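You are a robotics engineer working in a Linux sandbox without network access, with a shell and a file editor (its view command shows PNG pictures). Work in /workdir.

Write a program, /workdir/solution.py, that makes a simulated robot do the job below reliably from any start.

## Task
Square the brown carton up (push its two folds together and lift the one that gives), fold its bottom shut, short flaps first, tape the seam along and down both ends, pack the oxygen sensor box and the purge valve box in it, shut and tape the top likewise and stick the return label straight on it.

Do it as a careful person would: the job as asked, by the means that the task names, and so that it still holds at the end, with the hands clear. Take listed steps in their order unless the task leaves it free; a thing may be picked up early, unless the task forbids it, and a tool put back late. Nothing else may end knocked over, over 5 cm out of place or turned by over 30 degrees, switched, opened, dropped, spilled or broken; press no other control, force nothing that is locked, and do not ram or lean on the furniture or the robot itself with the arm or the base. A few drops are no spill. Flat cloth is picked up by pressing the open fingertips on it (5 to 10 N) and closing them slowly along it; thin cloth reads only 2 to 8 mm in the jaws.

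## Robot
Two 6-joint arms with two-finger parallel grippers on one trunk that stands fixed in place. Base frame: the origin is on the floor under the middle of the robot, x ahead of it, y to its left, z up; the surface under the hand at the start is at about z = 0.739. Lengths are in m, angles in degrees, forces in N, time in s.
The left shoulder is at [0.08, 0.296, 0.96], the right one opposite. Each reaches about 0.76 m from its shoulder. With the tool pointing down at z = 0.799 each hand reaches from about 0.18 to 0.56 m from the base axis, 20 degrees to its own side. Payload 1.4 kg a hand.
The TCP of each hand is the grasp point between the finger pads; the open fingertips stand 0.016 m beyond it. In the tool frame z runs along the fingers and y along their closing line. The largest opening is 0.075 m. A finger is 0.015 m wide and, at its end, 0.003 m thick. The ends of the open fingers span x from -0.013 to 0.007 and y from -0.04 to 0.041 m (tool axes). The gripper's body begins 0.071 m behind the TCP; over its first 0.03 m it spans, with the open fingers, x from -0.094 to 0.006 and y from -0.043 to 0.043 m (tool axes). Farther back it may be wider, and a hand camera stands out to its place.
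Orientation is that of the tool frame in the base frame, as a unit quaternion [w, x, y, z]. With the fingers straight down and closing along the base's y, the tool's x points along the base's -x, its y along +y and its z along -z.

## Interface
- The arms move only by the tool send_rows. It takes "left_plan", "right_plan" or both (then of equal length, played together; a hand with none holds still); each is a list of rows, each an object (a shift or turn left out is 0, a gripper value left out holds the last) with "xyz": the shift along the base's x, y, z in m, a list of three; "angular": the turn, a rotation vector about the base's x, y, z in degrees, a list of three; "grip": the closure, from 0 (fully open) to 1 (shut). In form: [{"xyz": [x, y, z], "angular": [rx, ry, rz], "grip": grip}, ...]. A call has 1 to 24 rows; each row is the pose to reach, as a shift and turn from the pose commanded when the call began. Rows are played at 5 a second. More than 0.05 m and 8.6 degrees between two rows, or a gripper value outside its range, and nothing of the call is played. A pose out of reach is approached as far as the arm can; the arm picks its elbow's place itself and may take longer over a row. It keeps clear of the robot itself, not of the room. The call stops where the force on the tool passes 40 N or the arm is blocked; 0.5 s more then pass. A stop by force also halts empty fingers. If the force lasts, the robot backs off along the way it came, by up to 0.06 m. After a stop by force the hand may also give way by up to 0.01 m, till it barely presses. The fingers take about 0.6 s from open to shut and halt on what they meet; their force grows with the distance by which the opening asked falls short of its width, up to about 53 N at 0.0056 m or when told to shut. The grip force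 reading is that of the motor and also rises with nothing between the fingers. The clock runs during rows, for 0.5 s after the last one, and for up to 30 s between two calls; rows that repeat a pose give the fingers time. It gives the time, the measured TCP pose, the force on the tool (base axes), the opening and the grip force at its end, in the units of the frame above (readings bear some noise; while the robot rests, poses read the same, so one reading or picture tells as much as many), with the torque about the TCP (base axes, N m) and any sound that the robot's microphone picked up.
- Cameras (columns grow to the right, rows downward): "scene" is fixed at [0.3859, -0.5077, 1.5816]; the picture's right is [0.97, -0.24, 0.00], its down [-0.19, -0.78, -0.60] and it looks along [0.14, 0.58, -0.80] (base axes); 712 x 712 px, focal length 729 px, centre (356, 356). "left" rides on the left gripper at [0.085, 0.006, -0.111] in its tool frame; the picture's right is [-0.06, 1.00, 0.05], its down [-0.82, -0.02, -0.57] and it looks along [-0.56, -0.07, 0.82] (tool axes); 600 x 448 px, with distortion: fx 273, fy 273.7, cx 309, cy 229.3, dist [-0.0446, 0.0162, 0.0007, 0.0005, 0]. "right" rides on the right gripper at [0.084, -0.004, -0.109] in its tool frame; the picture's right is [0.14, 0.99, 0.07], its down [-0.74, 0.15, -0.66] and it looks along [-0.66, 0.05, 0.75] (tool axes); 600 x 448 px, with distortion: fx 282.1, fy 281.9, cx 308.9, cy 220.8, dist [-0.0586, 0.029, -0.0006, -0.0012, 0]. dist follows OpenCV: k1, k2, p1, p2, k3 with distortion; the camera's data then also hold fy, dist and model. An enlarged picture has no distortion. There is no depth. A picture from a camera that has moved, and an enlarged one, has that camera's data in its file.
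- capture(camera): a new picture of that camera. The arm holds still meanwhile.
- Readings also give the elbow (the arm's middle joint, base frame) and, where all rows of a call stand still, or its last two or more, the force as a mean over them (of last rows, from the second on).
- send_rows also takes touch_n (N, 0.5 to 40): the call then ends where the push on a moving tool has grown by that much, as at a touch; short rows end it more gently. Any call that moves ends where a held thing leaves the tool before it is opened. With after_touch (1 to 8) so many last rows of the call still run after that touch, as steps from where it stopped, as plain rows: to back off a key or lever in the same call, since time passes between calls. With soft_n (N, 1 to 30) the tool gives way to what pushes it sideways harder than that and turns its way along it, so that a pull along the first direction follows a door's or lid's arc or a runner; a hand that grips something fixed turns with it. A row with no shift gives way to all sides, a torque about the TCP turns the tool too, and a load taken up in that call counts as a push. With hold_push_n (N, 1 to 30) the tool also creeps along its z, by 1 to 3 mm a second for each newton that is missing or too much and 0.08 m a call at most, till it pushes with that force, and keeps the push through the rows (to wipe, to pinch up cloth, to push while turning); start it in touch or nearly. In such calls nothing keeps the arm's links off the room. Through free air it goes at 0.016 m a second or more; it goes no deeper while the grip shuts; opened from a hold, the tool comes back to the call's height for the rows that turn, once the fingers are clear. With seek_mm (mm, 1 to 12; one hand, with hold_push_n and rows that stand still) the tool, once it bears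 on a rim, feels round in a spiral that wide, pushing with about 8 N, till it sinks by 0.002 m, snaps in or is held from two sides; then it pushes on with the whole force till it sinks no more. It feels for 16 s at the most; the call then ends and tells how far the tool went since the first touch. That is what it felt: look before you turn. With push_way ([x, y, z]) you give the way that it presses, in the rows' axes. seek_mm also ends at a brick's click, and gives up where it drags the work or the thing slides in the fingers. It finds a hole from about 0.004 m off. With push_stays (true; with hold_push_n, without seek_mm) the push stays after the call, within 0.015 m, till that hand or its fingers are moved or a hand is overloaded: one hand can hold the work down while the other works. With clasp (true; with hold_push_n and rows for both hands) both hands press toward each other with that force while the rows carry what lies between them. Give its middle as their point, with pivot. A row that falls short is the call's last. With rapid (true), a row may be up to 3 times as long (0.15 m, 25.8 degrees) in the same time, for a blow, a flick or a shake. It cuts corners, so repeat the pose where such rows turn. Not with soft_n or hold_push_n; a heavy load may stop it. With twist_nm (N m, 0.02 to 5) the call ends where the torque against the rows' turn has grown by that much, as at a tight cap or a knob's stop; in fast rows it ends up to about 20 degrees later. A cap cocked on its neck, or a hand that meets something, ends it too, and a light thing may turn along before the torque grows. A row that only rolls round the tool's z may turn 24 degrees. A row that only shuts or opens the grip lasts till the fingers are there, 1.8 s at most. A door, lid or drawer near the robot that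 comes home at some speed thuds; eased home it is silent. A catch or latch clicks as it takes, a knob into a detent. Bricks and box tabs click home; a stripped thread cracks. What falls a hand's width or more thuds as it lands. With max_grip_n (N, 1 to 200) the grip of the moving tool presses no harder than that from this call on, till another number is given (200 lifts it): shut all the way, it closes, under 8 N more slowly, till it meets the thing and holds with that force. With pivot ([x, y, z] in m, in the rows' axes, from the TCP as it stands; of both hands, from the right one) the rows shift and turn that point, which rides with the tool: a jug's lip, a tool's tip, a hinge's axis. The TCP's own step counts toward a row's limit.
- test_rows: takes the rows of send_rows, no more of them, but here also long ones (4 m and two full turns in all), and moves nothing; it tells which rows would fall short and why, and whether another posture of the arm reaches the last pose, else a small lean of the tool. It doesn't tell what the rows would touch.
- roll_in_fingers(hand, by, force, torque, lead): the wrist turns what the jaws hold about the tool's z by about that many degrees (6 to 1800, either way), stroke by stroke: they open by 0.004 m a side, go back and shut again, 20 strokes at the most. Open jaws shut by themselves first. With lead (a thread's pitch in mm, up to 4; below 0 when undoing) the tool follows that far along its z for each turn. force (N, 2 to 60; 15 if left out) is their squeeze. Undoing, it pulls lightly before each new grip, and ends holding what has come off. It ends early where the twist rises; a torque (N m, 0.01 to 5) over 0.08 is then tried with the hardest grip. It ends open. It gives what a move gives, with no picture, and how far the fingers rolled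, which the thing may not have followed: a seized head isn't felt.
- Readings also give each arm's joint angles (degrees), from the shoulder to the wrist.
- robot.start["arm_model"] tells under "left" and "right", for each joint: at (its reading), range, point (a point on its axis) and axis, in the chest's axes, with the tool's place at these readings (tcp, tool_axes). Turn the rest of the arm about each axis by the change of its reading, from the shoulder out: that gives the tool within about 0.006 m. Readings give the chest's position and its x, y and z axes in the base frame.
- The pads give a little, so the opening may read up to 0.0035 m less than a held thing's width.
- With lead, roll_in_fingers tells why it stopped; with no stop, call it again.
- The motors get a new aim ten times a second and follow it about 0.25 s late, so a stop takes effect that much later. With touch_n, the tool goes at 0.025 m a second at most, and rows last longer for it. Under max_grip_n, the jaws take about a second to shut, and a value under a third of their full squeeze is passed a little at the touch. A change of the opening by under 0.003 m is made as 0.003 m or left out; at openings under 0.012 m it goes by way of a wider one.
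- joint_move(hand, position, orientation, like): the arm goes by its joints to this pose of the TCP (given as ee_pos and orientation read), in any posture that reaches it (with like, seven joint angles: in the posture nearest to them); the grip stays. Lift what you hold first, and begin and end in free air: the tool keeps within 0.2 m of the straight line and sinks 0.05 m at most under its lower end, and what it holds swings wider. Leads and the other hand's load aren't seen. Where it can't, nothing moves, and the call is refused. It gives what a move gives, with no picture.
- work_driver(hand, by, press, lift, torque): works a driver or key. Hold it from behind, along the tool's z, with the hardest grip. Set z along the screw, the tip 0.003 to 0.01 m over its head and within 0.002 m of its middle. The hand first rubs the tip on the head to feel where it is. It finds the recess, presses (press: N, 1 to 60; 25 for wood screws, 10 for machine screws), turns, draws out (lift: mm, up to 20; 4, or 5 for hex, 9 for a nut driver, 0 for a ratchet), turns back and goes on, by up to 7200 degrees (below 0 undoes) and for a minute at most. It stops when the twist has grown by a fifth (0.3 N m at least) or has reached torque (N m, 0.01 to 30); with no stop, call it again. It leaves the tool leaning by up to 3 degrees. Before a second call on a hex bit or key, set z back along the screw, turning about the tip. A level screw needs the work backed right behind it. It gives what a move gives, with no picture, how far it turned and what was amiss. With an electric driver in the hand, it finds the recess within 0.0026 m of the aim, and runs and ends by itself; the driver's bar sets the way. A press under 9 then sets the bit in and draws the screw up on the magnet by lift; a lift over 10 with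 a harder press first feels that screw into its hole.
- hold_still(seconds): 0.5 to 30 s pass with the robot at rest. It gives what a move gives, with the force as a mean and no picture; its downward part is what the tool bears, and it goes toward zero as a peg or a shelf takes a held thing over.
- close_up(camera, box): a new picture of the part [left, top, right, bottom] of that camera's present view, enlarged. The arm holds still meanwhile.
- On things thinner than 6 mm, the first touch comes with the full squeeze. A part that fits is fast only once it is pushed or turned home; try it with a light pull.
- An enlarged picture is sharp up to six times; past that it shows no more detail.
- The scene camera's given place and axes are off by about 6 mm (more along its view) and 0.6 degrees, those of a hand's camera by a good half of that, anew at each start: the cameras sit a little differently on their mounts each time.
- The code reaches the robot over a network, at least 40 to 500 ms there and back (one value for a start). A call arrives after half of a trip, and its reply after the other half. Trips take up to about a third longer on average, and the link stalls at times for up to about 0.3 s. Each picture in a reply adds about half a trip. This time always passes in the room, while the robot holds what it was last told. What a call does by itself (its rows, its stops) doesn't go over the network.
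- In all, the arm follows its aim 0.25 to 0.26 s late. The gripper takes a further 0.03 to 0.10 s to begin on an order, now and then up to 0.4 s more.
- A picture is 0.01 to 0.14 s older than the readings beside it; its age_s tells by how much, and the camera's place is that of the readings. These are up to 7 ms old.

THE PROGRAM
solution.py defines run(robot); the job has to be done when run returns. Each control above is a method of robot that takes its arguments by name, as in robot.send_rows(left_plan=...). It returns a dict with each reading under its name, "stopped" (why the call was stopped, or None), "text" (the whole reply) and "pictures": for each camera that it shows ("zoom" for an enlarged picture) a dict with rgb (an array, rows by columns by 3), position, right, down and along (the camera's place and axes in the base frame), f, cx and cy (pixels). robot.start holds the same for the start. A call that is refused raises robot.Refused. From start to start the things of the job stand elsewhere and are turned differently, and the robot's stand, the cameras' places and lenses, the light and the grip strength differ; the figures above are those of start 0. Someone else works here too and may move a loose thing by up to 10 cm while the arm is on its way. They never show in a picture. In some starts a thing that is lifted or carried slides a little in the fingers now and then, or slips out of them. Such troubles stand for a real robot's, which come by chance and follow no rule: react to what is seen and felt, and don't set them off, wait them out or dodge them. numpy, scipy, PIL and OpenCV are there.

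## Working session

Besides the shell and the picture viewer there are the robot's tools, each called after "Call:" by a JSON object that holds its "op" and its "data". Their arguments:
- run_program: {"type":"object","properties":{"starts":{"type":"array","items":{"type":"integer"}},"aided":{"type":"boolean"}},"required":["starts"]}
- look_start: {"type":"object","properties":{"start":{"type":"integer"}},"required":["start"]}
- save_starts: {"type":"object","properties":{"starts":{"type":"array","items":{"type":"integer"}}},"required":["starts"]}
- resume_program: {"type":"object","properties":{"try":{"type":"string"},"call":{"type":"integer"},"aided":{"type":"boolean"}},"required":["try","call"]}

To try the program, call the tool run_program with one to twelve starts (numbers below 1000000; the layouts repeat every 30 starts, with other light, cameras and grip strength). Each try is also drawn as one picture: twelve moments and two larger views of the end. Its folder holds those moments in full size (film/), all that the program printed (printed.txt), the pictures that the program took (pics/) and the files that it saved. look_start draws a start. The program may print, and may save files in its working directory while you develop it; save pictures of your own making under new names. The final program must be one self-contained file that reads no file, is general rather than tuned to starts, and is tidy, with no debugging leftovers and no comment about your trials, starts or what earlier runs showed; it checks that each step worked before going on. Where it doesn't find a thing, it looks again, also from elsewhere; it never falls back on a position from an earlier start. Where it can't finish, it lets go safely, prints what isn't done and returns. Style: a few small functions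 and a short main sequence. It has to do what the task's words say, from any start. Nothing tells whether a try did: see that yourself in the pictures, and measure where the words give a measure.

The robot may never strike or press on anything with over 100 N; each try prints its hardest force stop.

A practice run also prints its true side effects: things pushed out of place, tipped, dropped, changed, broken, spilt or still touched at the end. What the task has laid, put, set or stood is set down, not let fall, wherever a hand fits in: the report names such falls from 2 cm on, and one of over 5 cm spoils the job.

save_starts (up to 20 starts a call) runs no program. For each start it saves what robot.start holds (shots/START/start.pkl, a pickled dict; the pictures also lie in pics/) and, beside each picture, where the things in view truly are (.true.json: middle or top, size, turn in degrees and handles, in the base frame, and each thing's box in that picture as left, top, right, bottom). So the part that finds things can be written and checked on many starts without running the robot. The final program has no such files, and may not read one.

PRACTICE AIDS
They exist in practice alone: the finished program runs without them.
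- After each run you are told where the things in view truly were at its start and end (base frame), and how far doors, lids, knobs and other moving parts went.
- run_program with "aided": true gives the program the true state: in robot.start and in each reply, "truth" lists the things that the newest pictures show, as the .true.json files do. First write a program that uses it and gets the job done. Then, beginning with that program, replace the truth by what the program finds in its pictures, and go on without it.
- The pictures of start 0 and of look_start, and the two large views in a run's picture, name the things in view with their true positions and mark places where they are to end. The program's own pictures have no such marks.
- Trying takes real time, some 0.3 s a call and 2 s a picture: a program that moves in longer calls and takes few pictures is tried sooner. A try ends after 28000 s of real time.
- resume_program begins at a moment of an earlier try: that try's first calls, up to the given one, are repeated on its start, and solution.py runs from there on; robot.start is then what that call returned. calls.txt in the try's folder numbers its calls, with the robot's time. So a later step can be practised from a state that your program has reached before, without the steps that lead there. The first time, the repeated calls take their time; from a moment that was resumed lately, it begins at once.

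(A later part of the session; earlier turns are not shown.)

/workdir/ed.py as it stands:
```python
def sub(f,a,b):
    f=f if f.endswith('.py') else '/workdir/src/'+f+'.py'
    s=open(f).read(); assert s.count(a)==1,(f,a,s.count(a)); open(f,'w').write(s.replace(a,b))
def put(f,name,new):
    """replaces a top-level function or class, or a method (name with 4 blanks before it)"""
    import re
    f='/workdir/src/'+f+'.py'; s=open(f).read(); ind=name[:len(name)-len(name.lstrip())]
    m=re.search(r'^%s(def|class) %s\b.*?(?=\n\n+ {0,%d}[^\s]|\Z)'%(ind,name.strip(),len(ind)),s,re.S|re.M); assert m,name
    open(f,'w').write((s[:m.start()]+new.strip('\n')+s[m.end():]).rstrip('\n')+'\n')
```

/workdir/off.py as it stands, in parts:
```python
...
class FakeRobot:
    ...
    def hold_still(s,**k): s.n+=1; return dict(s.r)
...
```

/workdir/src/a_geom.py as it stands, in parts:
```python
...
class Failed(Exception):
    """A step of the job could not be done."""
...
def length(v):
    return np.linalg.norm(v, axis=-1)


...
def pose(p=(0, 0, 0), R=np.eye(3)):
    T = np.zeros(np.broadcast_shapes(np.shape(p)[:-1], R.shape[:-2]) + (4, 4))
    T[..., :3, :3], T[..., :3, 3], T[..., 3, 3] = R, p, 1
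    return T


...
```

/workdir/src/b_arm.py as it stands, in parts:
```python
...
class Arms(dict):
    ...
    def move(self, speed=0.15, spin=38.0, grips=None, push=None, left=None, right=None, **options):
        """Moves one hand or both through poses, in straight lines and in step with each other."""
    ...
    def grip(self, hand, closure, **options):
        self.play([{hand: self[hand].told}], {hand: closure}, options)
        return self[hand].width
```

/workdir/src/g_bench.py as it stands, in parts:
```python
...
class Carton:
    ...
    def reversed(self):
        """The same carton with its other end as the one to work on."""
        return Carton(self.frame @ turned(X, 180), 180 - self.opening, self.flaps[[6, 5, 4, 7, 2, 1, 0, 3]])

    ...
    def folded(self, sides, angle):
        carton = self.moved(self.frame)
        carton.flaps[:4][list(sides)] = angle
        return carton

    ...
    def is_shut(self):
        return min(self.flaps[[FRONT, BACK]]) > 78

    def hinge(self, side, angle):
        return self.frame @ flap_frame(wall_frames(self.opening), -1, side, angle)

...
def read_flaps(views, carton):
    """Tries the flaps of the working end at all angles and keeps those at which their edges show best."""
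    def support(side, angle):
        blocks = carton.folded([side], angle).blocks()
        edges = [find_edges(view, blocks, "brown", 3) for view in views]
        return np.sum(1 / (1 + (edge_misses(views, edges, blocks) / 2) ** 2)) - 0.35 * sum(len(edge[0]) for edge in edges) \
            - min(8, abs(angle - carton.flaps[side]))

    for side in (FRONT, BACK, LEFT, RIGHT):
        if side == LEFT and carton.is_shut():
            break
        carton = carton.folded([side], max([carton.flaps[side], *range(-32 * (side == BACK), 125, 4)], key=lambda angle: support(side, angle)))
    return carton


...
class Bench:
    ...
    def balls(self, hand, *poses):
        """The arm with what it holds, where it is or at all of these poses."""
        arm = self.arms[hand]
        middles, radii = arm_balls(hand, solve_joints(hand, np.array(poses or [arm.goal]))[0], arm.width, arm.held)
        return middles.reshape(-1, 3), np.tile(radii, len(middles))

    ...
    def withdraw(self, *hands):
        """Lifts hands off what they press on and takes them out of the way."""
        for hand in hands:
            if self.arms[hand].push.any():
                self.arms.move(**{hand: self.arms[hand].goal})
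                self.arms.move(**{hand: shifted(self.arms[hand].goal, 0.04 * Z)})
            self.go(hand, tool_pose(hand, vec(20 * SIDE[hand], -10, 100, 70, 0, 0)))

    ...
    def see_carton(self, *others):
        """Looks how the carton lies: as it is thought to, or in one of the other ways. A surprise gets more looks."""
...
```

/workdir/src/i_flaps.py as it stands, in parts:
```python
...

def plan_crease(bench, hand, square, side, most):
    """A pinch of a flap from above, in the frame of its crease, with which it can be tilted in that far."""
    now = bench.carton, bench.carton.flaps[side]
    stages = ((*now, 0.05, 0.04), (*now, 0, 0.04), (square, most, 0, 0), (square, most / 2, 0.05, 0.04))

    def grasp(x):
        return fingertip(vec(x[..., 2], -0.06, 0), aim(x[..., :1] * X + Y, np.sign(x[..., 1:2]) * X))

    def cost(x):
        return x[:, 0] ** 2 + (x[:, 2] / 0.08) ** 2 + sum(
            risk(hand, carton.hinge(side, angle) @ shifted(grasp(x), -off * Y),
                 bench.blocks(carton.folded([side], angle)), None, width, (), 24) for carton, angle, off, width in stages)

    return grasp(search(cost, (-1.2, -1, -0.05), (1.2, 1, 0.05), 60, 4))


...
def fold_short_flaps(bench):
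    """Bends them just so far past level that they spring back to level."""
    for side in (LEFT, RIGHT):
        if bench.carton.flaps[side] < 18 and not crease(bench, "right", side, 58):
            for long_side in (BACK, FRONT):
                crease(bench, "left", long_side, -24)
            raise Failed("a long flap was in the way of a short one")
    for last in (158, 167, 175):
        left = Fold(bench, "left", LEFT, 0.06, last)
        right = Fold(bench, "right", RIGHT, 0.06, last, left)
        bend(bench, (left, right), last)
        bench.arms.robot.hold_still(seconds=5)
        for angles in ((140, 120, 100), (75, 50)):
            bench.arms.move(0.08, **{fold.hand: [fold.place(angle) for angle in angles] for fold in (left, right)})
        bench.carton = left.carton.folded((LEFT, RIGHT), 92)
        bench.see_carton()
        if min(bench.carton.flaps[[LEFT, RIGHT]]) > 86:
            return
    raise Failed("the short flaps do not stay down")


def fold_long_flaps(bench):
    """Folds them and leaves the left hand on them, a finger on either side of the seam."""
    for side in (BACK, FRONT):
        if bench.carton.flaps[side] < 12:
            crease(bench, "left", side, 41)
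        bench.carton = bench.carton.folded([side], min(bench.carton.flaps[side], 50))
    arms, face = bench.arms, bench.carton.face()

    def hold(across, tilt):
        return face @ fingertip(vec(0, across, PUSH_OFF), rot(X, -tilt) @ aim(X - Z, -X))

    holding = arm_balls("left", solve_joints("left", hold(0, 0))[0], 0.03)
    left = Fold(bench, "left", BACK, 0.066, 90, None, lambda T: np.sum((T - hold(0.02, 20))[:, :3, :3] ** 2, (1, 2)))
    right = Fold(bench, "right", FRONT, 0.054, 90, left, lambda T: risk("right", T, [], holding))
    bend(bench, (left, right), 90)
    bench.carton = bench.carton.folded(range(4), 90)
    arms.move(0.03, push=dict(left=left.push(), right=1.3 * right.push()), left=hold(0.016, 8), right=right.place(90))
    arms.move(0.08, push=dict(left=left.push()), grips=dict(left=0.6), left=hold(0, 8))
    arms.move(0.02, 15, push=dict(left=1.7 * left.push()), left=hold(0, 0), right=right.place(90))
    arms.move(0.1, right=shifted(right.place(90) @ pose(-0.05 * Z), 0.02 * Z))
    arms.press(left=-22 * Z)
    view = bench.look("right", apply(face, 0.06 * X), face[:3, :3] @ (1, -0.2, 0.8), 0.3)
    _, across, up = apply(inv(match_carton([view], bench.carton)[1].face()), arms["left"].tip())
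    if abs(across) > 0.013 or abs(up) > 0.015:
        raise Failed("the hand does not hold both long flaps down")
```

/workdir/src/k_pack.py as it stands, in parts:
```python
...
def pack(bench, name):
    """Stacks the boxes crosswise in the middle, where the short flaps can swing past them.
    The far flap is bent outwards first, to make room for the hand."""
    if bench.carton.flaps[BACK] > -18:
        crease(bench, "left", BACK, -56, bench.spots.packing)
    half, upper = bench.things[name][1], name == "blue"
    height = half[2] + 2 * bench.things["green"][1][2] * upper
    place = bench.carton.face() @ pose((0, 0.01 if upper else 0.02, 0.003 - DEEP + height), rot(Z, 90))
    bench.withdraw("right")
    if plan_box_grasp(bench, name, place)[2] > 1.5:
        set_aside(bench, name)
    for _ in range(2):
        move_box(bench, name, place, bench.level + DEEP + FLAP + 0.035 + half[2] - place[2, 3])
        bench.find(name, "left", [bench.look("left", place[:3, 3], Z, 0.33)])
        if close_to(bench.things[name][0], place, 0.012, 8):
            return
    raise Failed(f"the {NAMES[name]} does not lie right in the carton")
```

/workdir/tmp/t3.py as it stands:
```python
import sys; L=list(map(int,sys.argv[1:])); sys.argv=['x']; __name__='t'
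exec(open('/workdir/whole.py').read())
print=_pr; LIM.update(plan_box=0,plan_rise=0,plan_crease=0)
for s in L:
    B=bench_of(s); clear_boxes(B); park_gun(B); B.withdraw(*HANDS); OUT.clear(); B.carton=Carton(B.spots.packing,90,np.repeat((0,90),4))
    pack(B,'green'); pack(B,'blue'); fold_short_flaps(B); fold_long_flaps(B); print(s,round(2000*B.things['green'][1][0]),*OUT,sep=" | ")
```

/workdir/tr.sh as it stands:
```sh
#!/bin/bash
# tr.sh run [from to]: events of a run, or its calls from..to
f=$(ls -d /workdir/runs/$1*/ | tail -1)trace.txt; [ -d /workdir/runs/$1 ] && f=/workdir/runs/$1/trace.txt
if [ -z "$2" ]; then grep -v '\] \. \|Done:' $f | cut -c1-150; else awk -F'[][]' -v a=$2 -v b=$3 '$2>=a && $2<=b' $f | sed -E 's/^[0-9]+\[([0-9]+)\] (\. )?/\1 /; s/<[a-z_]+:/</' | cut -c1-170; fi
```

Call:
{"op": "resume_program", "data": {"try": "119_start9", "call": 335, "aided": true}}

```text
start 9: the program ran to its end; ended at 1324 s after 255 calls; force stops 0; side effects: none; picture: runs/121_start9/film.png
truly, at the start (base frame, m): brown carton middle [0.528, -0.239, 0.752], turned -83.0 degrees; oxygen sensor box middle [0.398, -0.013, 0.769], turned -153.0 degrees; brown carton inside top [0.484, -0.245, 0.838], turned -83.0 degrees; purge valve box middle [0.518, 0.046, 0.773], turned 82.0 degrees; return label middle [0.635, 0.063, 0.825], turned -91.0 degrees; brown carton left bottom flap middle [0.434, -0.216, 0.758], turned to 0.0 degrees (shut 90.0, open 0.0); brown carton front bottom flap middle [0.435, -0.252, 0.752], turned to 0.0 degrees (shut 90.0, open 0.0); brown carton left wall middle [0.524, -0.205, 0.758], turned to 2.0 degrees (shut 90.0, open 0.0); brown carton back bottom flap middle [0.457, -0.42, 0.761], turned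 to 0.0 degrees (shut 90.0, open 0.0); brown carton back wall middle [0.55, -0.408, 0.761], turned to 178.0 degrees (shut 90.0, open 0.0); brown carton left top flap middle [0.613, -0.193, 0.758], turned to 0.0 degrees (shut 90.0, open 0.0); brown carton front top flap middle [0.621, -0.227, 0.752], turned to 0.0 degrees (shut 90.0, open 0.0); brown carton back top flap middle [0.643, -0.396, 0.761], turned to 0.0 degrees (shut 90.0, open 0.0)
truly, at the end (base frame, m): brown carton middle [0.475, 0.013, 0.802], turned -62.0 degrees; purge valve box middle [0.435, -0.014, 0.776], turned 28.0 degrees; return label middle [0.635, 0.063, 0.825], turned -91.0 degrees; brown carton right top flap middle [0.457, -0.138, 0.892], turned to -0.0 degrees (shut 90.0, open 0.0); brown carton back top flap middle [0.324, -0.073, 0.896], turned to 0.7 degrees (shut 90.0, open 0.0); brown carton left top flap middle [0.342, 0.077, 0.892], turned to 0.0 degrees (shut 90.0, open 0.0); brown carton right wall middle [0.456, -0.138, 0.802], turned to 88.3 degrees (shut 90.0, open 0.0); brown carton back wall middle [0.324, -0.073, 0.802], turned to 91.7 degrees (shut 90.0, open 0.0); brown carton left wall middle [0.342, 0.077, 0.802], turned to 88.3 degrees (shut 90.0, open 0.0); brown carton right bottom flap middle [0.435, -0.1, 0.755], turned to 90.0 degrees (shut 90.0, open 0.0); red tape gun middle [0.382, -0.716, 0.779], turned 11.0 degrees; brown carton front top flap middle [0.475, 0.013, 0.896], turned to -1.2 degrees (shut 90.0, open 0.0)
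truly, parts that move: brown carton left bottom flap turns from 90 (shut) to 0 (open) degrees: 0 at the start, -0.1 to 161 on the way, 91.9 at the end; brown carton front bottom flap turns from 90 (shut) to 0 (open) degrees: 0 at the start, -1.5 to 90.5 on the way, 90.2 at the end; brown carton left wall turns from 90 (shut) to 0 (open) degrees: 2 at the start, 2 to 135 on the way, 88.3 at the end; brown carton back bottom flap turns from 90 (shut) to 0 (open) degrees: 0 at the start, -4.3 to 90.4 on the way, 90.2 at the end; brown carton back wall turns from 90 (shut) to 0 (open) degrees: 178 at the start, 45 to 178 on the way, 91.7 at the end; brown carton left top flap turns from 90 (shut) to 0 (open) degrees: 0 at the start, 0 to 0 on the way, 0 at the end; brown carton front top flap turns from 90 (shut) to 0 (open) degrees: 0 at the start, -4 to 3.3 on the way, -1.2 at the end; brown carton back top flap turns from 90 (shut) to 0 (open) degrees: 0 at the start, 0 to 2.9 on the way, 0.7 at the end
7[397] Trouble: the purge valve box is not to be seen
7[442] Trouble: the purge valve box is not to be seen
7[488] Trouble: the purge valve box is not to be seen
7[533] Trouble: the purge valve box is not to be seen
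7[581] Trouble: the purge valve box is not to be seen
7[590] Stopped: a step went wrong five times. Not done: packing the purge val
calls 590 525 s real
```

```bash
cd /workdir && ./tr.sh 121_start9 335 398 | grep -v "^[0-9]* crease\|go:142<166"
```

```text
335 STEP packing the purge valve box
335 cost plan_crease [-1.2   1.    0.03] 1.66
336 go:142<153 off 0 1 0, 0 0 0 op 92 fl 1 0 0 0 | -1 0 0 F 3 -2 2 ; 10 21 -5 F -2 0 -1 
337 go:142<153 off 0 1 0, 0 0 0 op 92 fl 1 0 0 0 | -1 0 0 F 2 -2 1 ; 1 -1 -1 F -3 1 -1 
338 go:142<33 off 0 1 0, 0 0 0 op 92 fl 1 0 0 0 | 0 0 2 F 2 -2 1 ; 1 -1 -1 F -2 2 -2 
340 peek crease:34<93 off 0 1 0, 0 0 0 op 92 fl 1 0 0 0 -1 0 3 F 0 0 1 ; 1 -1 -1 F -2 0 -1 ;
342 peek crease:35<93 off 1 2 0, 0 0 0 op 92 fl 1 0 0 0 -1 1 4 F -2 0 1 ; 1 -1 -1 F 0 0 -2 ;
344 peek crease:37<93 off 0 1 0, 0 0 0 op 92 fl 1 0 0 0 2 1 4 F 5 -1 1 ; 1 -1 -1 F -1 0 -2 ;
346 peek crease:38<93 off -3 5 53, -23 46 1 op 92 fl 1 0 -1 0 4 7 -23 F -9 -1 1 ; 1 -1 -1 F -1 0 -1 ;
348 peek crease:43<93 off -9 -6 2, -1 1 -1 op 92 fl 1 0 0 0 -2 -3 3 F 3 -2 3 ; 1 -1 -1 F -2 0 -2 ;
350 peek crease:44<93 off -9 -6 0, 0 0 -1 op 92 fl 1 0 0 0 -2 -2 3 F 2 -1 0 ; 1 -1 -1 F -2 0 -1 ;
352 peek crease:45<93 off -9 -6 0, 0 0 -1 op 92 fl 1 0 0 0 -2 -1 0 F -3 0 -2 ; 1 -1 -1 F -1 0 -2 ;
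357 seen 0.82 off -1 1 0, 0 0 0 op 92 fl 1 0 0 0 / 91 fl 0 0 0 0
358 go:142<153 off -1 1 0, 0 0 0 op 92 fl 1 0 0 0 | -1 0 1 F 1 1 -2 ; 13 31 -8 F -1 0 -2 
359 go:142<153 off -1 1 0, 0 0 0 op 92 fl 1 0 0 0 | -1 0 1 F 1 1 -2 ; 0 1 -2 F -1 0 -1 
359 cost plan_box_grasp [ 0.79 -1.62  4.85  0.16 -0.71] 2.66
360 go:142<210 off -1 1 0, 0 0 0 op 92 fl 1 0 0 0 | 0 -1 0 F -6 1 -1 ; 0 0 -2 F -1 1 -1 
361 found green 0.90 green off -1 4 -1, 1 tilt 0
362 reach_for:214<59 off -1 1 0, 0 0 0 op 92 fl 1 0 0 0 | -1 0 1 F -1 0 2 ; 0 0 -2 F -1 1 -1 
363 take:220<59 off -1 1 0, 0 0 0 op 92 fl 1 0 0 0 | -3 -1 -2 F 1 -1 1 ; 0 0 -2 F -2 1 -2 green off 1 3 0, -0 tilt 0 
364 move_box:62<79 off -1 1 0, 0 0 0 op 92 fl 1 0 0 0 | 1 -1 1 F 0 0 -3 ; 0 0 -2 F 0 1 -2 green off 2 3 0, -0 tilt 1 
365 go:142<64 off -1 1 0, 0 0 0 op 92 fl 1 0 0 0 | -1 0 0 F 4 0 -1 ; 0 0 -2 F 0 0 -2 green off 1 4 0, 1 tilt 2 
366 move_box:65<79 off -1 1 0, 0 0 0 op 92 fl 1 0 0 0 | 0 -1 1 F -6 2 0 ; 0 0 -2 F -1 1 -1 green off 2 3 0, 1 tilt 1 
367 move_box:66<79 off -1 1 0, 0 0 0 op 92 fl 1 0 0 0 | -1 0 1 F -3 1 0 ; 0 0 -2 F -1 1 -1 green off 1 1 1, 1 tilt 0 
368 release:228<67 off -1 1 0, 0 0 0 op 92 fl 1 0 0 0 | 0 -1 0 F 2 0 1 ; 0 0 -2 F -2 0 -1 
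369 release:229<67 off -1 1 0, 0 0 0 op 92 fl 1 0 0 0 | -2 0 -1 F 0 -1 1 ; 0 0 -2 F 0 1 -2 
370 move_box:68<79 off -1 1 0, 0 0 0 op 92 fl 1 0 0 0 | -1 0 1 F 4 -2 0 ; 0 0 -2 F -1 1 -1 
370 cost plan_box_grasp [ 0.79 -1.62  4.85  0.16 -0.71] 2.66
371 go:142<210 off -1 1 0, 0 0 0 op 92 fl 1 0 0 0 | 0 0 1 F 2 -1 0 ; 0 0 -2 F -1 0 -2 
372 found green 0.90 green off -1 2 -1, 0 tilt 0
373 reach_for:214<59 off -1 1 0, 0 0 0 op 92 fl 1 0 0 0 | -1 0 1 F 1 0 1 ; 0 0 -2 F 0 0 -2 
374 take:220<59 off -1 1 0, 0 0 0 op 92 fl 1 0 0 0 | -2 0 -1 F -4 0 1 ; 0 0 -2 F -2 1 -1 green off 1 4 -1, -1 tilt 0 
375 move_box:62<101 off -1 1 0, 0 0 0 op 92 fl 1 0 0 0 | 1 -1 1 F -1 0 -2 ; 0 0 -2 F -1 1 0 green off 2 4 -1, -1 tilt 0 
376 go:142<64 off -1 1 0, 0 0 0 op 92 fl 1 0 0 0 | 57 120 -5 F 0 0 -1 ; 0 0 -2 F -1 1 -1 green off -2 1 -5, -0 tilt 16 
377 go:142<64 off -1 1 0, 0 0 0 op 92 fl 1 0 0 0 | 0 -1 3 F 1 -1 0 ; 0 0 -2 F 0 0 -1 green off 0 -1 -4, 2 tilt 17 
378 move_box:65<101 off -1 1 0, 0 0 0 op 92 fl 1 0 0 0 | 0 -1 3 F -2 1 -1 ; 0 0 -2 F -1 1 -2 green off -1 -4 -3, -1 tilt 5 
379 move_box:66<101 off 0 1 1, -1 1 -1 op 92 fl 1 0 0 0 | 10 -1 18 F 2 -3 5 ; 0 0 -2 F -2 0 -2 green off -2 -3 -4, 0 tilt 7 
380 release:228<67 off 1 1 2, -1 1 -1 op 92 fl 1 0 0 0 | 11 -2 18 F 2 -2 7 ; 0 0 -2 F 0 1 -1 
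381 release:229<67 off 0 0 0, 0 0 -1 op 92 fl 1 0 -2 0 | 11 -1 17 F -1 1 6 ; 0 0 -2 F -1 2 -1 
382 move_box:68<101 off 0 0 0, 0 0 -1 op 92 fl 1 0 -1 0 | -1 0 3 F 4 -4 2 ; 0 0 -2 F -1 0 -1 
384 found green 0.90 green off 2 1 -3, 0 tilt 0
384 cost plan_box_grasp [  0.91 -14.53  -6.56  -0.72  -0.73] 13.45
385 go:142<210 off 0 0 0, 0 0 -1 op 92 fl 1 0 -1 0 | -1 0 2 F -2 0 1 ; 0 0 -2 F -1 0 -2 
388 found green 0.65 green off 1 2 -2, -0 tilt 0
388 cost plan_box_grasp [ 0.83 -8.74  4.53 -0.34 -0.82] 11.99
389 go:142<210 off 0 0 0, 0 0 -1 op 92 fl 1 0 -1 0 | -2 1 1 F -6 6 0 ; 0 0 -2 F -1 0 -1 
397 ! Trouble: the purge valve box is not to be seen
398 let_go:36 off 0 0 0, 0 0 -1 op 92 fl 1 0 0 0 | -1 0 0 F 1 -2 1 ; 0 0 -2 F 0 1 -1 
```

```bash
cd /workdir && python3 - <<'E'
from ed import *
sub('i_flaps','def plan_crease(bench, hand, square, side, most):','def plan_crease(bench, hand, square, side, most, beside):')
sub('i_flaps','angle)), None, width, (), 24)','angle)), beside, width, (), 24)')
put('i_flaps','crease','''
def crease(bench, most, spot=None, **sides):
    """Pinches a flap with one hand or one with each, draws the carton to its place by them and tilts them so far
    that they keep half of that angle. Tells whether they were free to follow."""
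    arms, carton, grasps, beside = bench.arms, bench.carton, {}, None
    if spot is None:
        spot = bench.spots.top_up if carton.reversed().is_shut() else bench.spots.bottom_up
    square = Carton(spot, 90, carton.flaps)
    tilted, kept = (square.folded(sides.values(), angle) for angle in (most, most / 2))

    def pinches(first, last, off=0.0):
        flaps = np.linspace(first.flaps, last.flaps, 1 if first is last else 7)
        return {hand: list(first.hinge(side, flaps[:, side]) @ pose(-off * Y) @ grasps[hand])
                for hand, side in sides.items()}

    bench.withdraw(*(hand for hand in HANDS if OTHER[hand] in sides))
    for hand, side in sides.items():
        grasps[hand] = plan_crease(bench, hand, square, side, most, beside)
        beside = bench.balls(hand, carton.hinge(side, carton.flaps[side]) @ grasps[hand])
    for hand, (T,) in pinches(carton, carton, 0.05).items():
        bench.go(hand, T, 0.5)
    arms.move(0.1, **pinches(carton, carton))
    if min(arms.grip(hand, 1) for hand in sides) < 0.001:
        raise Failed("the hand missed the flap")
    arms.move(0.06, 20, **pinches(square, square))
    arms.move(0.06, 30, push=dict.fromkeys(sides, -5 * Z), **pinches(square, tilted))
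    free = max(length(arms[hand].lag()) for hand in sides) < 0.015
    kept = kept if free else square
    arms.robot.hold_still(seconds=4 if free else 0.5)
    arms.move(0.06, 30, **pinches(tilted, kept))
    for hand in sides:
        arms.grip(hand, 0.5)
    arms.move(**pinches(kept, kept, 0.05))
    bench.carton = kept
    bench.see_carton()
    return free
''')
sub('i_flaps','''not crease(bench, "right", side, 58):
            for long_side in (BACK, FRONT):
                crease(bench, "left", long_side, -24)
''','''not crease(bench, 58, right=side):
            crease(bench, -24, left=BACK, right=FRONT)
''')
sub('i_flaps','crease(bench, "left", side, 41)','crease(bench, 41, left=side)')
sub('k_pack','crease(bench, "left", BACK, -56, bench.spots.packing)','crease(bench, -52, bench.spots.packing, left=BACK, right=FRONT)')
sub('k_pack','''    half, upper =''','''    if bench.carton.flaps[BACK] > -18:
        raise Failed("the long flaps do not stay spread")
    half, upper =''')
sub('k_pack','The far flap is bent outwards first','The long flaps are spread first')
sub('g_bench','*range(-32 * (side == BACK), 125, 4)','*range(0 if side % 2 else -32, 125, 4)')
E
(python3 tmp/t3.py 1 8 > tmp/o1 & python3 tmp/t3.py 11 14 > tmp/o2; wait); cat tmp/o1 tmp/o2 | sed 's/plan_//g; s/  */ /g; s/box_grasp//g; s/ | rise ...//g' | cut -c1-420
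```

```text
1 | 82 | crease [-1.15 0.56 0.02] 1.4 | crease [-0.43 -0.39 0.04] 0.6 |  [ 0.93 -15.04 0.34 0.72 -0.3 ] 0.5 |  [ 0.93 -15.04 0.34 0.72 -0.3 ] 0.5 |  [ 0.07 -3.47 -0.19 0.43 -0.76] 0.0 |  [ 0.07 -3.47 -0.19 0.43 -0.76] 0.0 | crease [-0.3 0.14 0.04] 0.6 | crease [ 0.21 -0.9 0.02] 0.4 | crease [-0.8 0.49 0.02] 0.7 | crease [ 0.48 -0.83 -0.01] 0.8
8 | 90 | crease [-1.15 0.68 0.02] 1.4 | crease [0.12 0.2 0.04] 0.7 |  [ 0.83 -15.31 -0.2 0.31 -0.6 ] 0.3 |  [ 0.83 -15.31 -0.2 0.31 -0.6 ] 0.3 |  [ 1. 6.17 6.47 0.07 -0.26] 1.4 |  [ 1. 6.17 6.47 0.07 -0.26] 1.4 | crease [-0.3 0.14 0.04] 0.6 | crease [ 0.21 -0.9 0.02] 0.4 | crease [-0.79 0.16 0.02] 0.7 | crease [ 0.48 -1. -0.02] 0.8
11 | 82 | crease [-1.2 0.74 0.03] 1.6 | crease [-0.22 -0.83 -0.01] 0.5 |  [ 0.44 -10.37 15.24 0.04 -0.63] 7.3 | free_place 7.6 |  [0.95 3.72 7.92 0.24 0.98] 7.5 |  [ 0.91 -15.03 -1.31 -0.37 -0.68] 0.7 |  [ 0.06 -3.38 0.51 0.16 -0.98] 0.0 |  [ 0.06 -3.38 0.51 0.16 -0.98] 0.0 | crease [-0.4 0.94 0.05] 0.8 | crease [ 0.25 -0.48 -0.04] 0.6 | crease [-0.86 0.29 0.03] 0.9 | crease [ 0.53 -0.57 -0.02] 0.9
14 | 91 | crease [-1. 0.73 0.01] 1.0 | crease [-0.56 -0.77 0.05] 1.0 |  [ 0.83 -15.55 -0.26 0.63 -0.82] 0.3 |  [ 0.83 -15.55 -0.26 0.63 -0.82] 0.3 |  [-0.01 -2.2 -0.09 0.34 -1. ] 0.0 |  [-0.01 -2.2 -0.09 0.34 -1. ] 0.0 | crease [-0.2 0.45 -0.02] 0.5 | crease [ 0.15 -0.33 0.01] 0.4 | crease [-0.84 0.18 0.02] 0.8 | crease [ 0.52 -0.35 -0.01] 0.8
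```

Call:
{"op": "resume_program", "data": {"try": "119_start9", "call": 335, "aided": true}}

```text
start 9: the program ran to its end; ended at 1256 s after 251 calls; force stops 0; side effects: none; picture: runs/122_start9/film.png
truly, at the start (base frame, m): brown carton middle [0.528, -0.239, 0.752], turned -83.0 degrees; oxygen sensor box middle [0.398, -0.013, 0.769], turned -153.0 degrees; brown carton inside top [0.484, -0.245, 0.838], turned -83.0 degrees; purge valve box middle [0.518, 0.046, 0.773], turned 82.0 degrees; return label middle [0.635, 0.063, 0.825], turned -91.0 degrees; brown carton left bottom flap middle [0.434, -0.216, 0.758], turned to 0.0 degrees (shut 90.0, open 0.0); brown carton front bottom flap middle [0.435, -0.252, 0.752], turned to 0.0 degrees (shut 90.0, open 0.0); brown carton left wall middle [0.524, -0.205, 0.758], turned to 2.0 degrees (shut 90.0, open 0.0); brown carton back bottom flap middle [0.457, -0.42, 0.761], turned to 0.0 degrees (shut 90.0, open 0.0); brown carton back wall middle [0.55, -0.408, 0.761], turned to 178.0 degrees (shut 90.0, open 0.0); brown carton left top flap middle [0.613, -0.193, 0.758], turned to 0.0 degrees (shut 90.0, open 0.0); brown carton front top flap middle [0.621, -0.227, 0.752], turned to 0.0 degrees (shut 90.0, open 0.0); brown carton back top flap middle [0.643, -0.396, 0.761], turned to 0.0 degrees (shut 90.0, open 0.0)
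truly, at the end (base frame, m): brown carton middle [0.476, -0.028, 0.802], turned -54.0 degrees; return label middle [0.635, 0.063, 0.825], turned -91.0 degrees; brown carton back top flap middle [0.373, -0.108, 0.853], turned to 90.3 degrees (shut 90.0, open 0.0); brown carton right top flap middle [0.452, -0.145, 0.846], turned to 94.2 degrees (shut 90.0, open 0.0); brown carton back wall middle [0.337, -0.133, 0.802], turned to 91.7 degrees (shut 90.0, open 0.0); brown carton right wall middle [0.477, -0.179, 0.802], turned to 88.3 degrees (shut 90.0, open 0.0); brown carton front top flap middle [0.441, -0.053, 0.853], turned to 90.4 degrees (shut 90.0, open 0.0); brown carton left top flap middle [0.362, -0.015, 0.845], turned to 94.8 degrees (shut 90.0, open 0.0); red tape gun middle [0.383, -0.722, 0.779], turned 11.0 degrees; brown carton left wall middle [0.336, 0.019, 0.802], turned to 88.3 degrees (shut 90.0, open 0.0)
truly, parts that move: brown carton left bottom flap turns from 90 (shut) to 0 (open) degrees: 0 at the start, 0 to 92.8 on the way, 92.2 at the end; brown carton front bottom flap turns from 90 (shut) to 0 (open) degrees: 0 at the start, 0 to 90.4 on the way, 90.1 at the end; brown carton left wall turns from 90 (shut) to 0 (open) degrees: 2 at the start, 2 to 88.3 on the way, 88.3 at the end; brown carton back bottom flap turns from 90 (shut) to 0 (open) degrees: 0 at the start, 0 to 90.3 on the way, 90 at the end; brown carton back wall turns from 90 (shut) to 0 (open) degrees: 178 at the start, 91.7 to 178 on the way, 91.7 at the end; brown carton left top flap turns from 90 (shut) to 0 (open) degrees: 0 at the start, -0.3 to 158.2 on the way, 94.8 at the end; brown carton front top flap turns from 90 (shut) to 0 (open) degrees: 0 at the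 start, -51.7 to 90.4 on the way, 90.4 at the end; brown carton back top flap turns from 90 (shut) to 0 (open) degrees: 0 at the start, -50.6 to 90.4 on the way, 90.3 at the end
/workdir/harness.py:87: UserWarning: Optimal rotation is not uniquely or poorly defined for the given sets of vectors.
  a,b=np.array(a),np.array(b); Rm=g['Rotation'].align_vectors(b-b.mean(0),a-a.mean(0))[0].as_matrix()
calls 586 605 s real
```

```bash
cd /workdir && ./tr.sh 122_start9 335 600 | grep -v "^[0-9]* crease\|go:142\|peek\|roll:\|cost\|release\|hold_bes" | cut -c1-130 | awk '$1<400 || /seen|found|STEP/ || ($1>500 && /bend|fold_long/)'
```

```text
335 STEP packing the purge valve box
344 <genexpr>:45<45 off -1 1 0, 0 0 0 op 92 fl 1 0 0 0 | -2 -1 0 F -1 2 0 ; -1 3 0 F 0 0 1 
345 <genexpr>:45<45 off -1 1 0, 0 0 0 op 92 fl 0 0 0 0 | -2 -1 0 F -2 1 0 ; -2 2 0 F -1 -2 2 
362 seen 0.86 off 1 1 0, 0 0 0 op 92 fl -25 0 -26 0 / 91 fl -26 0 -26 0
366 found green 0.90 green off -1 3 -2, 0 tilt 0
367 reach_for:214<59 off 1 1 0, 0 0 0 op 92 fl -25 0 -26 0 | -1 -1 1 F 1 0 1 ; 1 -1 0 F -2 1 -2 
368 take:220<59 off 1 1 0, 0 0 0 op 92 fl -25 0 -26 0 | -2 0 -2 F -3 1 0 ; 1 -1 0 F -1 2 -2 green off 1 3 1, 1 tilt 0 
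369 move_box:62<103 off 1 1 0, 0 0 0 op 92 fl -25 0 -26 0 | 0 0 1 F 0 0 -3 ; 1 -1 0 F -2 0 -1 green off 1 2 0, 1 tilt 1 
371 move_box:65<103 off 1 1 0, 0 0 0 op 92 fl -25 0 -26 0 | -1 0 1 F -3 2 0 ; 1 -1 0 F -1 1 -2 green off 0 -3 1, 0 tilt 1 
372 move_box:66<103 off 1 1 0, 0 0 0 op 92 fl -25 0 -26 0 | -1 1 2 F 2 -1 0 ; 1 -1 0 F -1 0 -2 green off 0 -3 1, 0 tilt 1 
375 move_box:68<103 off 1 1 0, 0 0 0 op 92 fl -25 0 -26 0 | 0 0 -5 F -2 2 -2 ; 1 -1 0 F -2 1 -2 
377 found green 0.88 green off 1 1 -3, 0 tilt 0
377 ! Done: packing the purge valve box
377 STEP packing the oxygen sensor box
380 found blue 0.89 blue off -1 4 -3, -0 tilt 0
381 reach_for:214<59 off 1 1 0, 0 0 0 op 92 fl -25 0 -26 0 | -1 -1 1 F -5 0 1 ; 1 -1 0 F 0 0 -2 
382 take:220<59 off 1 1 0, 0 0 0 op 92 fl -25 0 -26 0 | -2 -1 -3 F -4 1 0 ; 1 -1 0 F -1 0 -2 blue off 1 2 0, 0 tilt 0 
383 move_box:62<103 off 1 1 0, 0 0 0 op 92 fl -25 0 -26 0 | 2 -2 1 F 7 0 -3 ; 1 -1 0 F -1 0 -2 blue off 1 2 0, 0 tilt 1 
386 move_box:65<103 off 1 1 0, 0 0 0 op 92 fl -25 0 -26 0 | -1 -1 -1 F -3 2 -2 ; 1 -1 0 F -2 1 -2 blue off 0 -3 0, 0 tilt 1 
387 move_box:66<103 off 1 1 0, 0 0 0 op 92 fl -25 0 -26 0 | -2 0 0 F 0 -1 0 ; 1 -1 0 F -1 1 -2 blue off 0 -3 0, 0 tilt 2 
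390 move_box:68<103 off 1 1 0, 0 0 0 op 92 fl -25 0 -26 0 | 0 -1 -1 F -1 0 -2 ; 1 -1 0 F 0 0 -2 
393 found blue 0.91 blue off 2 1 -2, 0 tilt 0
393 ! Done: packing the oxygen sensor box
393 STEP folding the top's short flaps
398 <genexpr>:45<45 off 0 1 0, 0 0 0 op 92 fl -25 0 -26 0 | 0 -1 0 F 2 0 2 ; -1 0 1 F 3 3 0 
413 seen 0.72 off 0 2 0, 0 0 0 op 92 fl -25 0 -26 30 / 91 fl -26 4 -26 29
434 seen 0.73 off -1 1 0, 0 0 0 op 92 fl -25 29 -26 30 / 91 fl -28 29 -26 29
466 seen 0.69 off 0 1 0, 0 0 0 op 92 fl -25 94 -26 95 / 91 fl -28 96 -26 92
466 STEP shutting and taping the top
486 seen 0.64 off -1 1 0, 0 0 0 op 92 fl -25 94 16 95 / 90 fl -28 96 20 92
506 seen 0.71 off 0 1 0, 0 0 0 op 92 fl 17 94 16 95 / 91 fl 16 96 20 92
509 bend:104<149 off 0 1 0, 0 0 0 op 92 fl 17 94 16 95 | 0 -2 2 F 6 -1 0 ; -1 1 -1 F -2 -1 0 
510 bend:109<149 off 0 1 0, 0 0 0 op 92 fl 20 94 25 95 | -3 -2 1 F 7 -1 1 ; 4 -1 0 F -3 0 0 
511 bend:109<149 off -1 1 0, 0 0 0 op 92 fl 29 94 42 95 | -10 -4 -5 F 5 1 2 ; 5 -1 -1 F -4 -2 2 
512 bend:109<149 off -1 1 0, 0 0 0 op 92 fl 29 94 42 95 | -10 -4 -5 F 3 1 2 ; 5 0 -1 F -6 -2 1 
513 bend:109<149 off 0 1 0, 0 0 0 op 92 fl 30 94 42 95 | -9 -4 -5 F 0 1 2 ; 5 0 -1 F -3 -2 0 
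514 bend:109<149 off -1 1 0, 0 0 0 op 92 fl 30 94 39 95 | -7 -3 -2 F 6 0 2 ; 5 0 -1 F -4 -1 0 
515 bend:109<149 off -1 1 0, 0 0 0 op 92 fl 35 94 36 95 | 1 0 1 F 4 0 1 ; 4 -1 0 F -5 -2 2 
516 bend:109<149 off -1 1 0, 0 0 0 op 92 fl 41 94 37 95 | 7 3 6 F 7 0 3 ; 2 -3 1 F -4 -5 4 
517 bend:109<149 off -1 1 0, 0 0 0 op 92 fl 41 94 39 95 | 6 2 4 F 6 0 3 ; 2 -3 1 F -5 -4 4 
518 bend:109<149 off -1 1 0, 0 0 0 op 92 fl 41 94 40 95 | 5 2 2 F 6 1 4 ; 2 -3 1 F -5 -5 5 
519 bend:109<149 off 0 1 0, 0 0 0 op 92 fl 51 94 46 95 | 10 4 2 F 6 1 5 ; 2 -2 1 F -5 -4 6 
520 bend:109<149 off -1 1 0, 0 0 0 op 92 fl 51 94 48 95 | 8 3 1 F 6 2 5 ; 2 -2 1 F -5 -5 5 
521 bend:109<149 off -1 1 0, 0 0 0 op 92 fl 60 94 59 95 | 8 3 2 F 7 1 4 ; 2 -2 1 F -4 -5 5 
522 bend:109<149 off -1 1 0, 0 0 0 op 92 fl 70 94 69 95 | 8 3 2 F 1 3 5 ; 2 -3 1 F -4 -6 5 
523 bend:109<149 off -1 1 0, 0 0 0 op 92 fl 76 94 89 95 | 0 1 -7 F 0 0 5 ; 3 0 4 F -3 -4 7 
524 bend:109<149 off -1 1 0, 0 0 0 op 92 fl 85 94 90 95 | 1 1 1 F 1 0 9 ; 2 0 4 F 0 -1 8 
525 fold_long_flaps:151<174 off 0 1 0, 0 0 0 op 92 fl 88 94 90 95 | -1 -1 1 F 2 -2 8 ; 3 0 1 F 2 0 6 
526 fold_long_flaps:152<174 off 0 1 0, 0 0 0 op 92 fl 88 94 90 95 | 2 -1 2 F 2 -2 6 ; 3 0 1 F 0 0 6 
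527 fold_long_flaps:153<174 off 0 1 0, 0 0 0 op 92 fl 90 94 90 95 | 1 0 0 F 2 -2 11 ; 2 0 -1 F 0 0 -1 
528 fold_long_flaps:154<174 off 0 1 0, 0 0 0 op 92 fl 90 94 90 95 | 1 -1 0 F 2 -1 12 ; 1 0 -1 F 2 1 -2 
529 fold_long_flaps:155<174 off 0 1 0, 0 0 0 op 92 fl 90 94 90 95 | 0 2 -2 F 1 0 23 ; 1 -1 -1 F 2 1 0 
535 found gun 0.89 gun off 2 -1 6, 1 tilt 0
578 seen 0.87 off 0 3 0, 0 0 0 op 92 fl 90 94 90 95 / 91 fl 90 90 90 90
```

```bash
cd /workdir && ls && wc -l src/*.py && cat go.sh build.sh tr.sh dry.sh && cat src/m_main.py
```

```text
__pycache__
addlay.py
build.sh
cache
costs.py
dev.py
dry.py
dry.sh
ed.py
exp.py
full.py
go.sh
gy.py
harness.py
lg.py
off.py
op.sh
pics
plan.py
runs
seen.py
sheet.py
shots
solution.py
src
start0
tmp
tr.sh
v.sh
whole.py
wy.py
xp.py
  140 src/a_geom.py
  243 src/b_arm.py
   66 src/c2_shapes.py
  140 src/c_camera.py
   87 src/e2_find.py
  115 src/e_fit.py
  105 src/f_plan.py
   90 src/g2_room.py
  229 src/g_bench.py
  103 src/h0_open.py
  108 src/h_turn.py
  159 src/i_flaps.py
  181 src/j_tape.py
  107 src/k_pack.py
   82 src/l_label.py
   77 src/m_main.py
 2032 total
#!/bin/bash
# go.sh UNTIL [run step]
F=None; [ -n "$2" ] && F="('$2',$3)" && python3 -c "import pickle;print('call',pickle.load(open('/workdir/runs/$2/step_$3.pkl','rb'))[0])"
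printf "import sys; sys.path.insert(0,'/workdir')\nFROM=$F; UNTIL=$1\nexec(open('/workdir/full.py').read())\n$4\n_go=run\ndef run(robot): _go(robot)\n" > /workdir/solution.py
#!/bin/bash
cd /workdir && python3 -c "
import glob
open('solution.py','w').write(''.join(open(f).read() for f in sorted(glob.glob('src/*.py'))))" && python3 -c "import solution" && wc -l solution.py
#!/bin/bash
# tr.sh run [from to]: events of a run, or its calls from..to
f=$(ls -d /workdir/runs/$1*/ | tail -1)trace.txt; [ -d /workdir/runs/$1 ] && f=/workdir/runs/$1/trace.txt
if [ -z "$2" ]; then grep -v '\] \. \|Done:' $f | cut -c1-150; else awk -F'[][]' -v a=$2 -v b=$3 '$2>=a && $2<=b' $f | sed -E 's/^[0-9]+\[([0-9]+)\] (\. )?/\1 /; s/<[a-z_]+:/</' | cut -c1-170; fi
(python3 whole.py 13 0 2 4 7 9 11 15 18 > tmp/w1.txt 2>&1 & python3 whole.py 13 1 3 5 8 10 14 16 > tmp/w2.txt 2>&1; wait); cat tmp/w1.txt tmp/w2.txt | cut -c1-150 | head -${1:-50}


# ------------------------------------------------------------------- the job

STEPS = (("setting the boxes aside", clear_boxes),
         ("laying the tape gun ready", park_gun),
         ("squaring the carton up", square_up),
         ("standing it on its end", lambda bench: stand_on_end(bench, bench.spots.bottom_up)),
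         ("folding the bottom's short flaps", fold_short_flaps),
         ("shutting and taping the bottom", shut_and_tape),
         ("turning the carton over", turn_over),
         ("packing the purge valve box", lambda bench: pack(bench, "green")),
         ("packing the oxygen sensor box", lambda bench: pack(bench, "blue")),
         ("folding the top's short flaps", fold_short_flaps),
         ("shutting and taping the top", shut_and_tape),
         ("sticking the label on", stick_label),
         ("putting the tape gun back", return_gun))


def put_back(bench, hand):
    name, grasp = bench.loads[hand]
    place = bench.things[name][0]
    bench.go(hand, shifted(place @ grasp, 0.05 * Z))
    bench.arms.move(0.06, **{hand: place @ grasp})
    bench.release(hand, place, 0.07)
    bench.arms.move(**{hand: shifted(place @ grasp, 0.07 * Z)})


def let_go(bench):
    """Frees both hands: what they still hold goes back to where it was, and what they have lost is looked for.
    The sticky label stays in the hand."""
    arms, lost = bench.arms, {}
    loads = {hand: load for hand, load in bench.loads.items() if load[0] != "label"}
    for hand, arm in arms.items():
        with suppress(Stopped):
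            arms.move(**{hand: arm.at()})
        if hand in loads and arms.grip(hand, 1) < 0.01:
            lost[hand], grasp = loads.pop(hand)
            before = bench.things[lost[hand]][0]
            bench.release(hand, shifted(before, (arm.goal @ inv(grasp) - before)[:3, 3] * (1, 1, 0)), 0.03)
        elif hand not in bench.loads:
            arm.carry()
            arms.grip(hand, 0.6)
        with suppress(Stopped):
            arms.move(**{hand: [shifted(arm.goal @ pose(-0.04 * Z), height * Z) for height in (0.01, 0.08)]})
    for hand in loads:
        put_back(bench, hand)
    bench.withdraw(*HANDS)
    for hand, name in lost.items():
        bench.find(name, hand, [], 0.35)


def attempt(bench, step):
    """Does a step; where that goes wrong, frees the hands, looks at the carton and begins it again."""
    for tries in range(5):
        try:
            if tries:
                let_go(bench)
                bench.see_carton(*bench.carton.tumbled())
            return step(bench)
        except Failed as trouble:
            print("Trouble:", trouble)
    with suppress(Failed):
        let_go(bench)
    raise Failed("a step went wrong five times")


def run(robot):
    steps = list(STEPS)
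    try:
        bench = survey(Arms(robot))
        while steps:
            attempt(bench, steps[0][1])
            print("Done:", steps.pop(0)[0])
        bench.withdraw(*HANDS)
    except (Failed, robot.Refused) as trouble:
        print(f"Stopped: {trouble}. Not done:", ", ".join(name for name, _ in steps))
```

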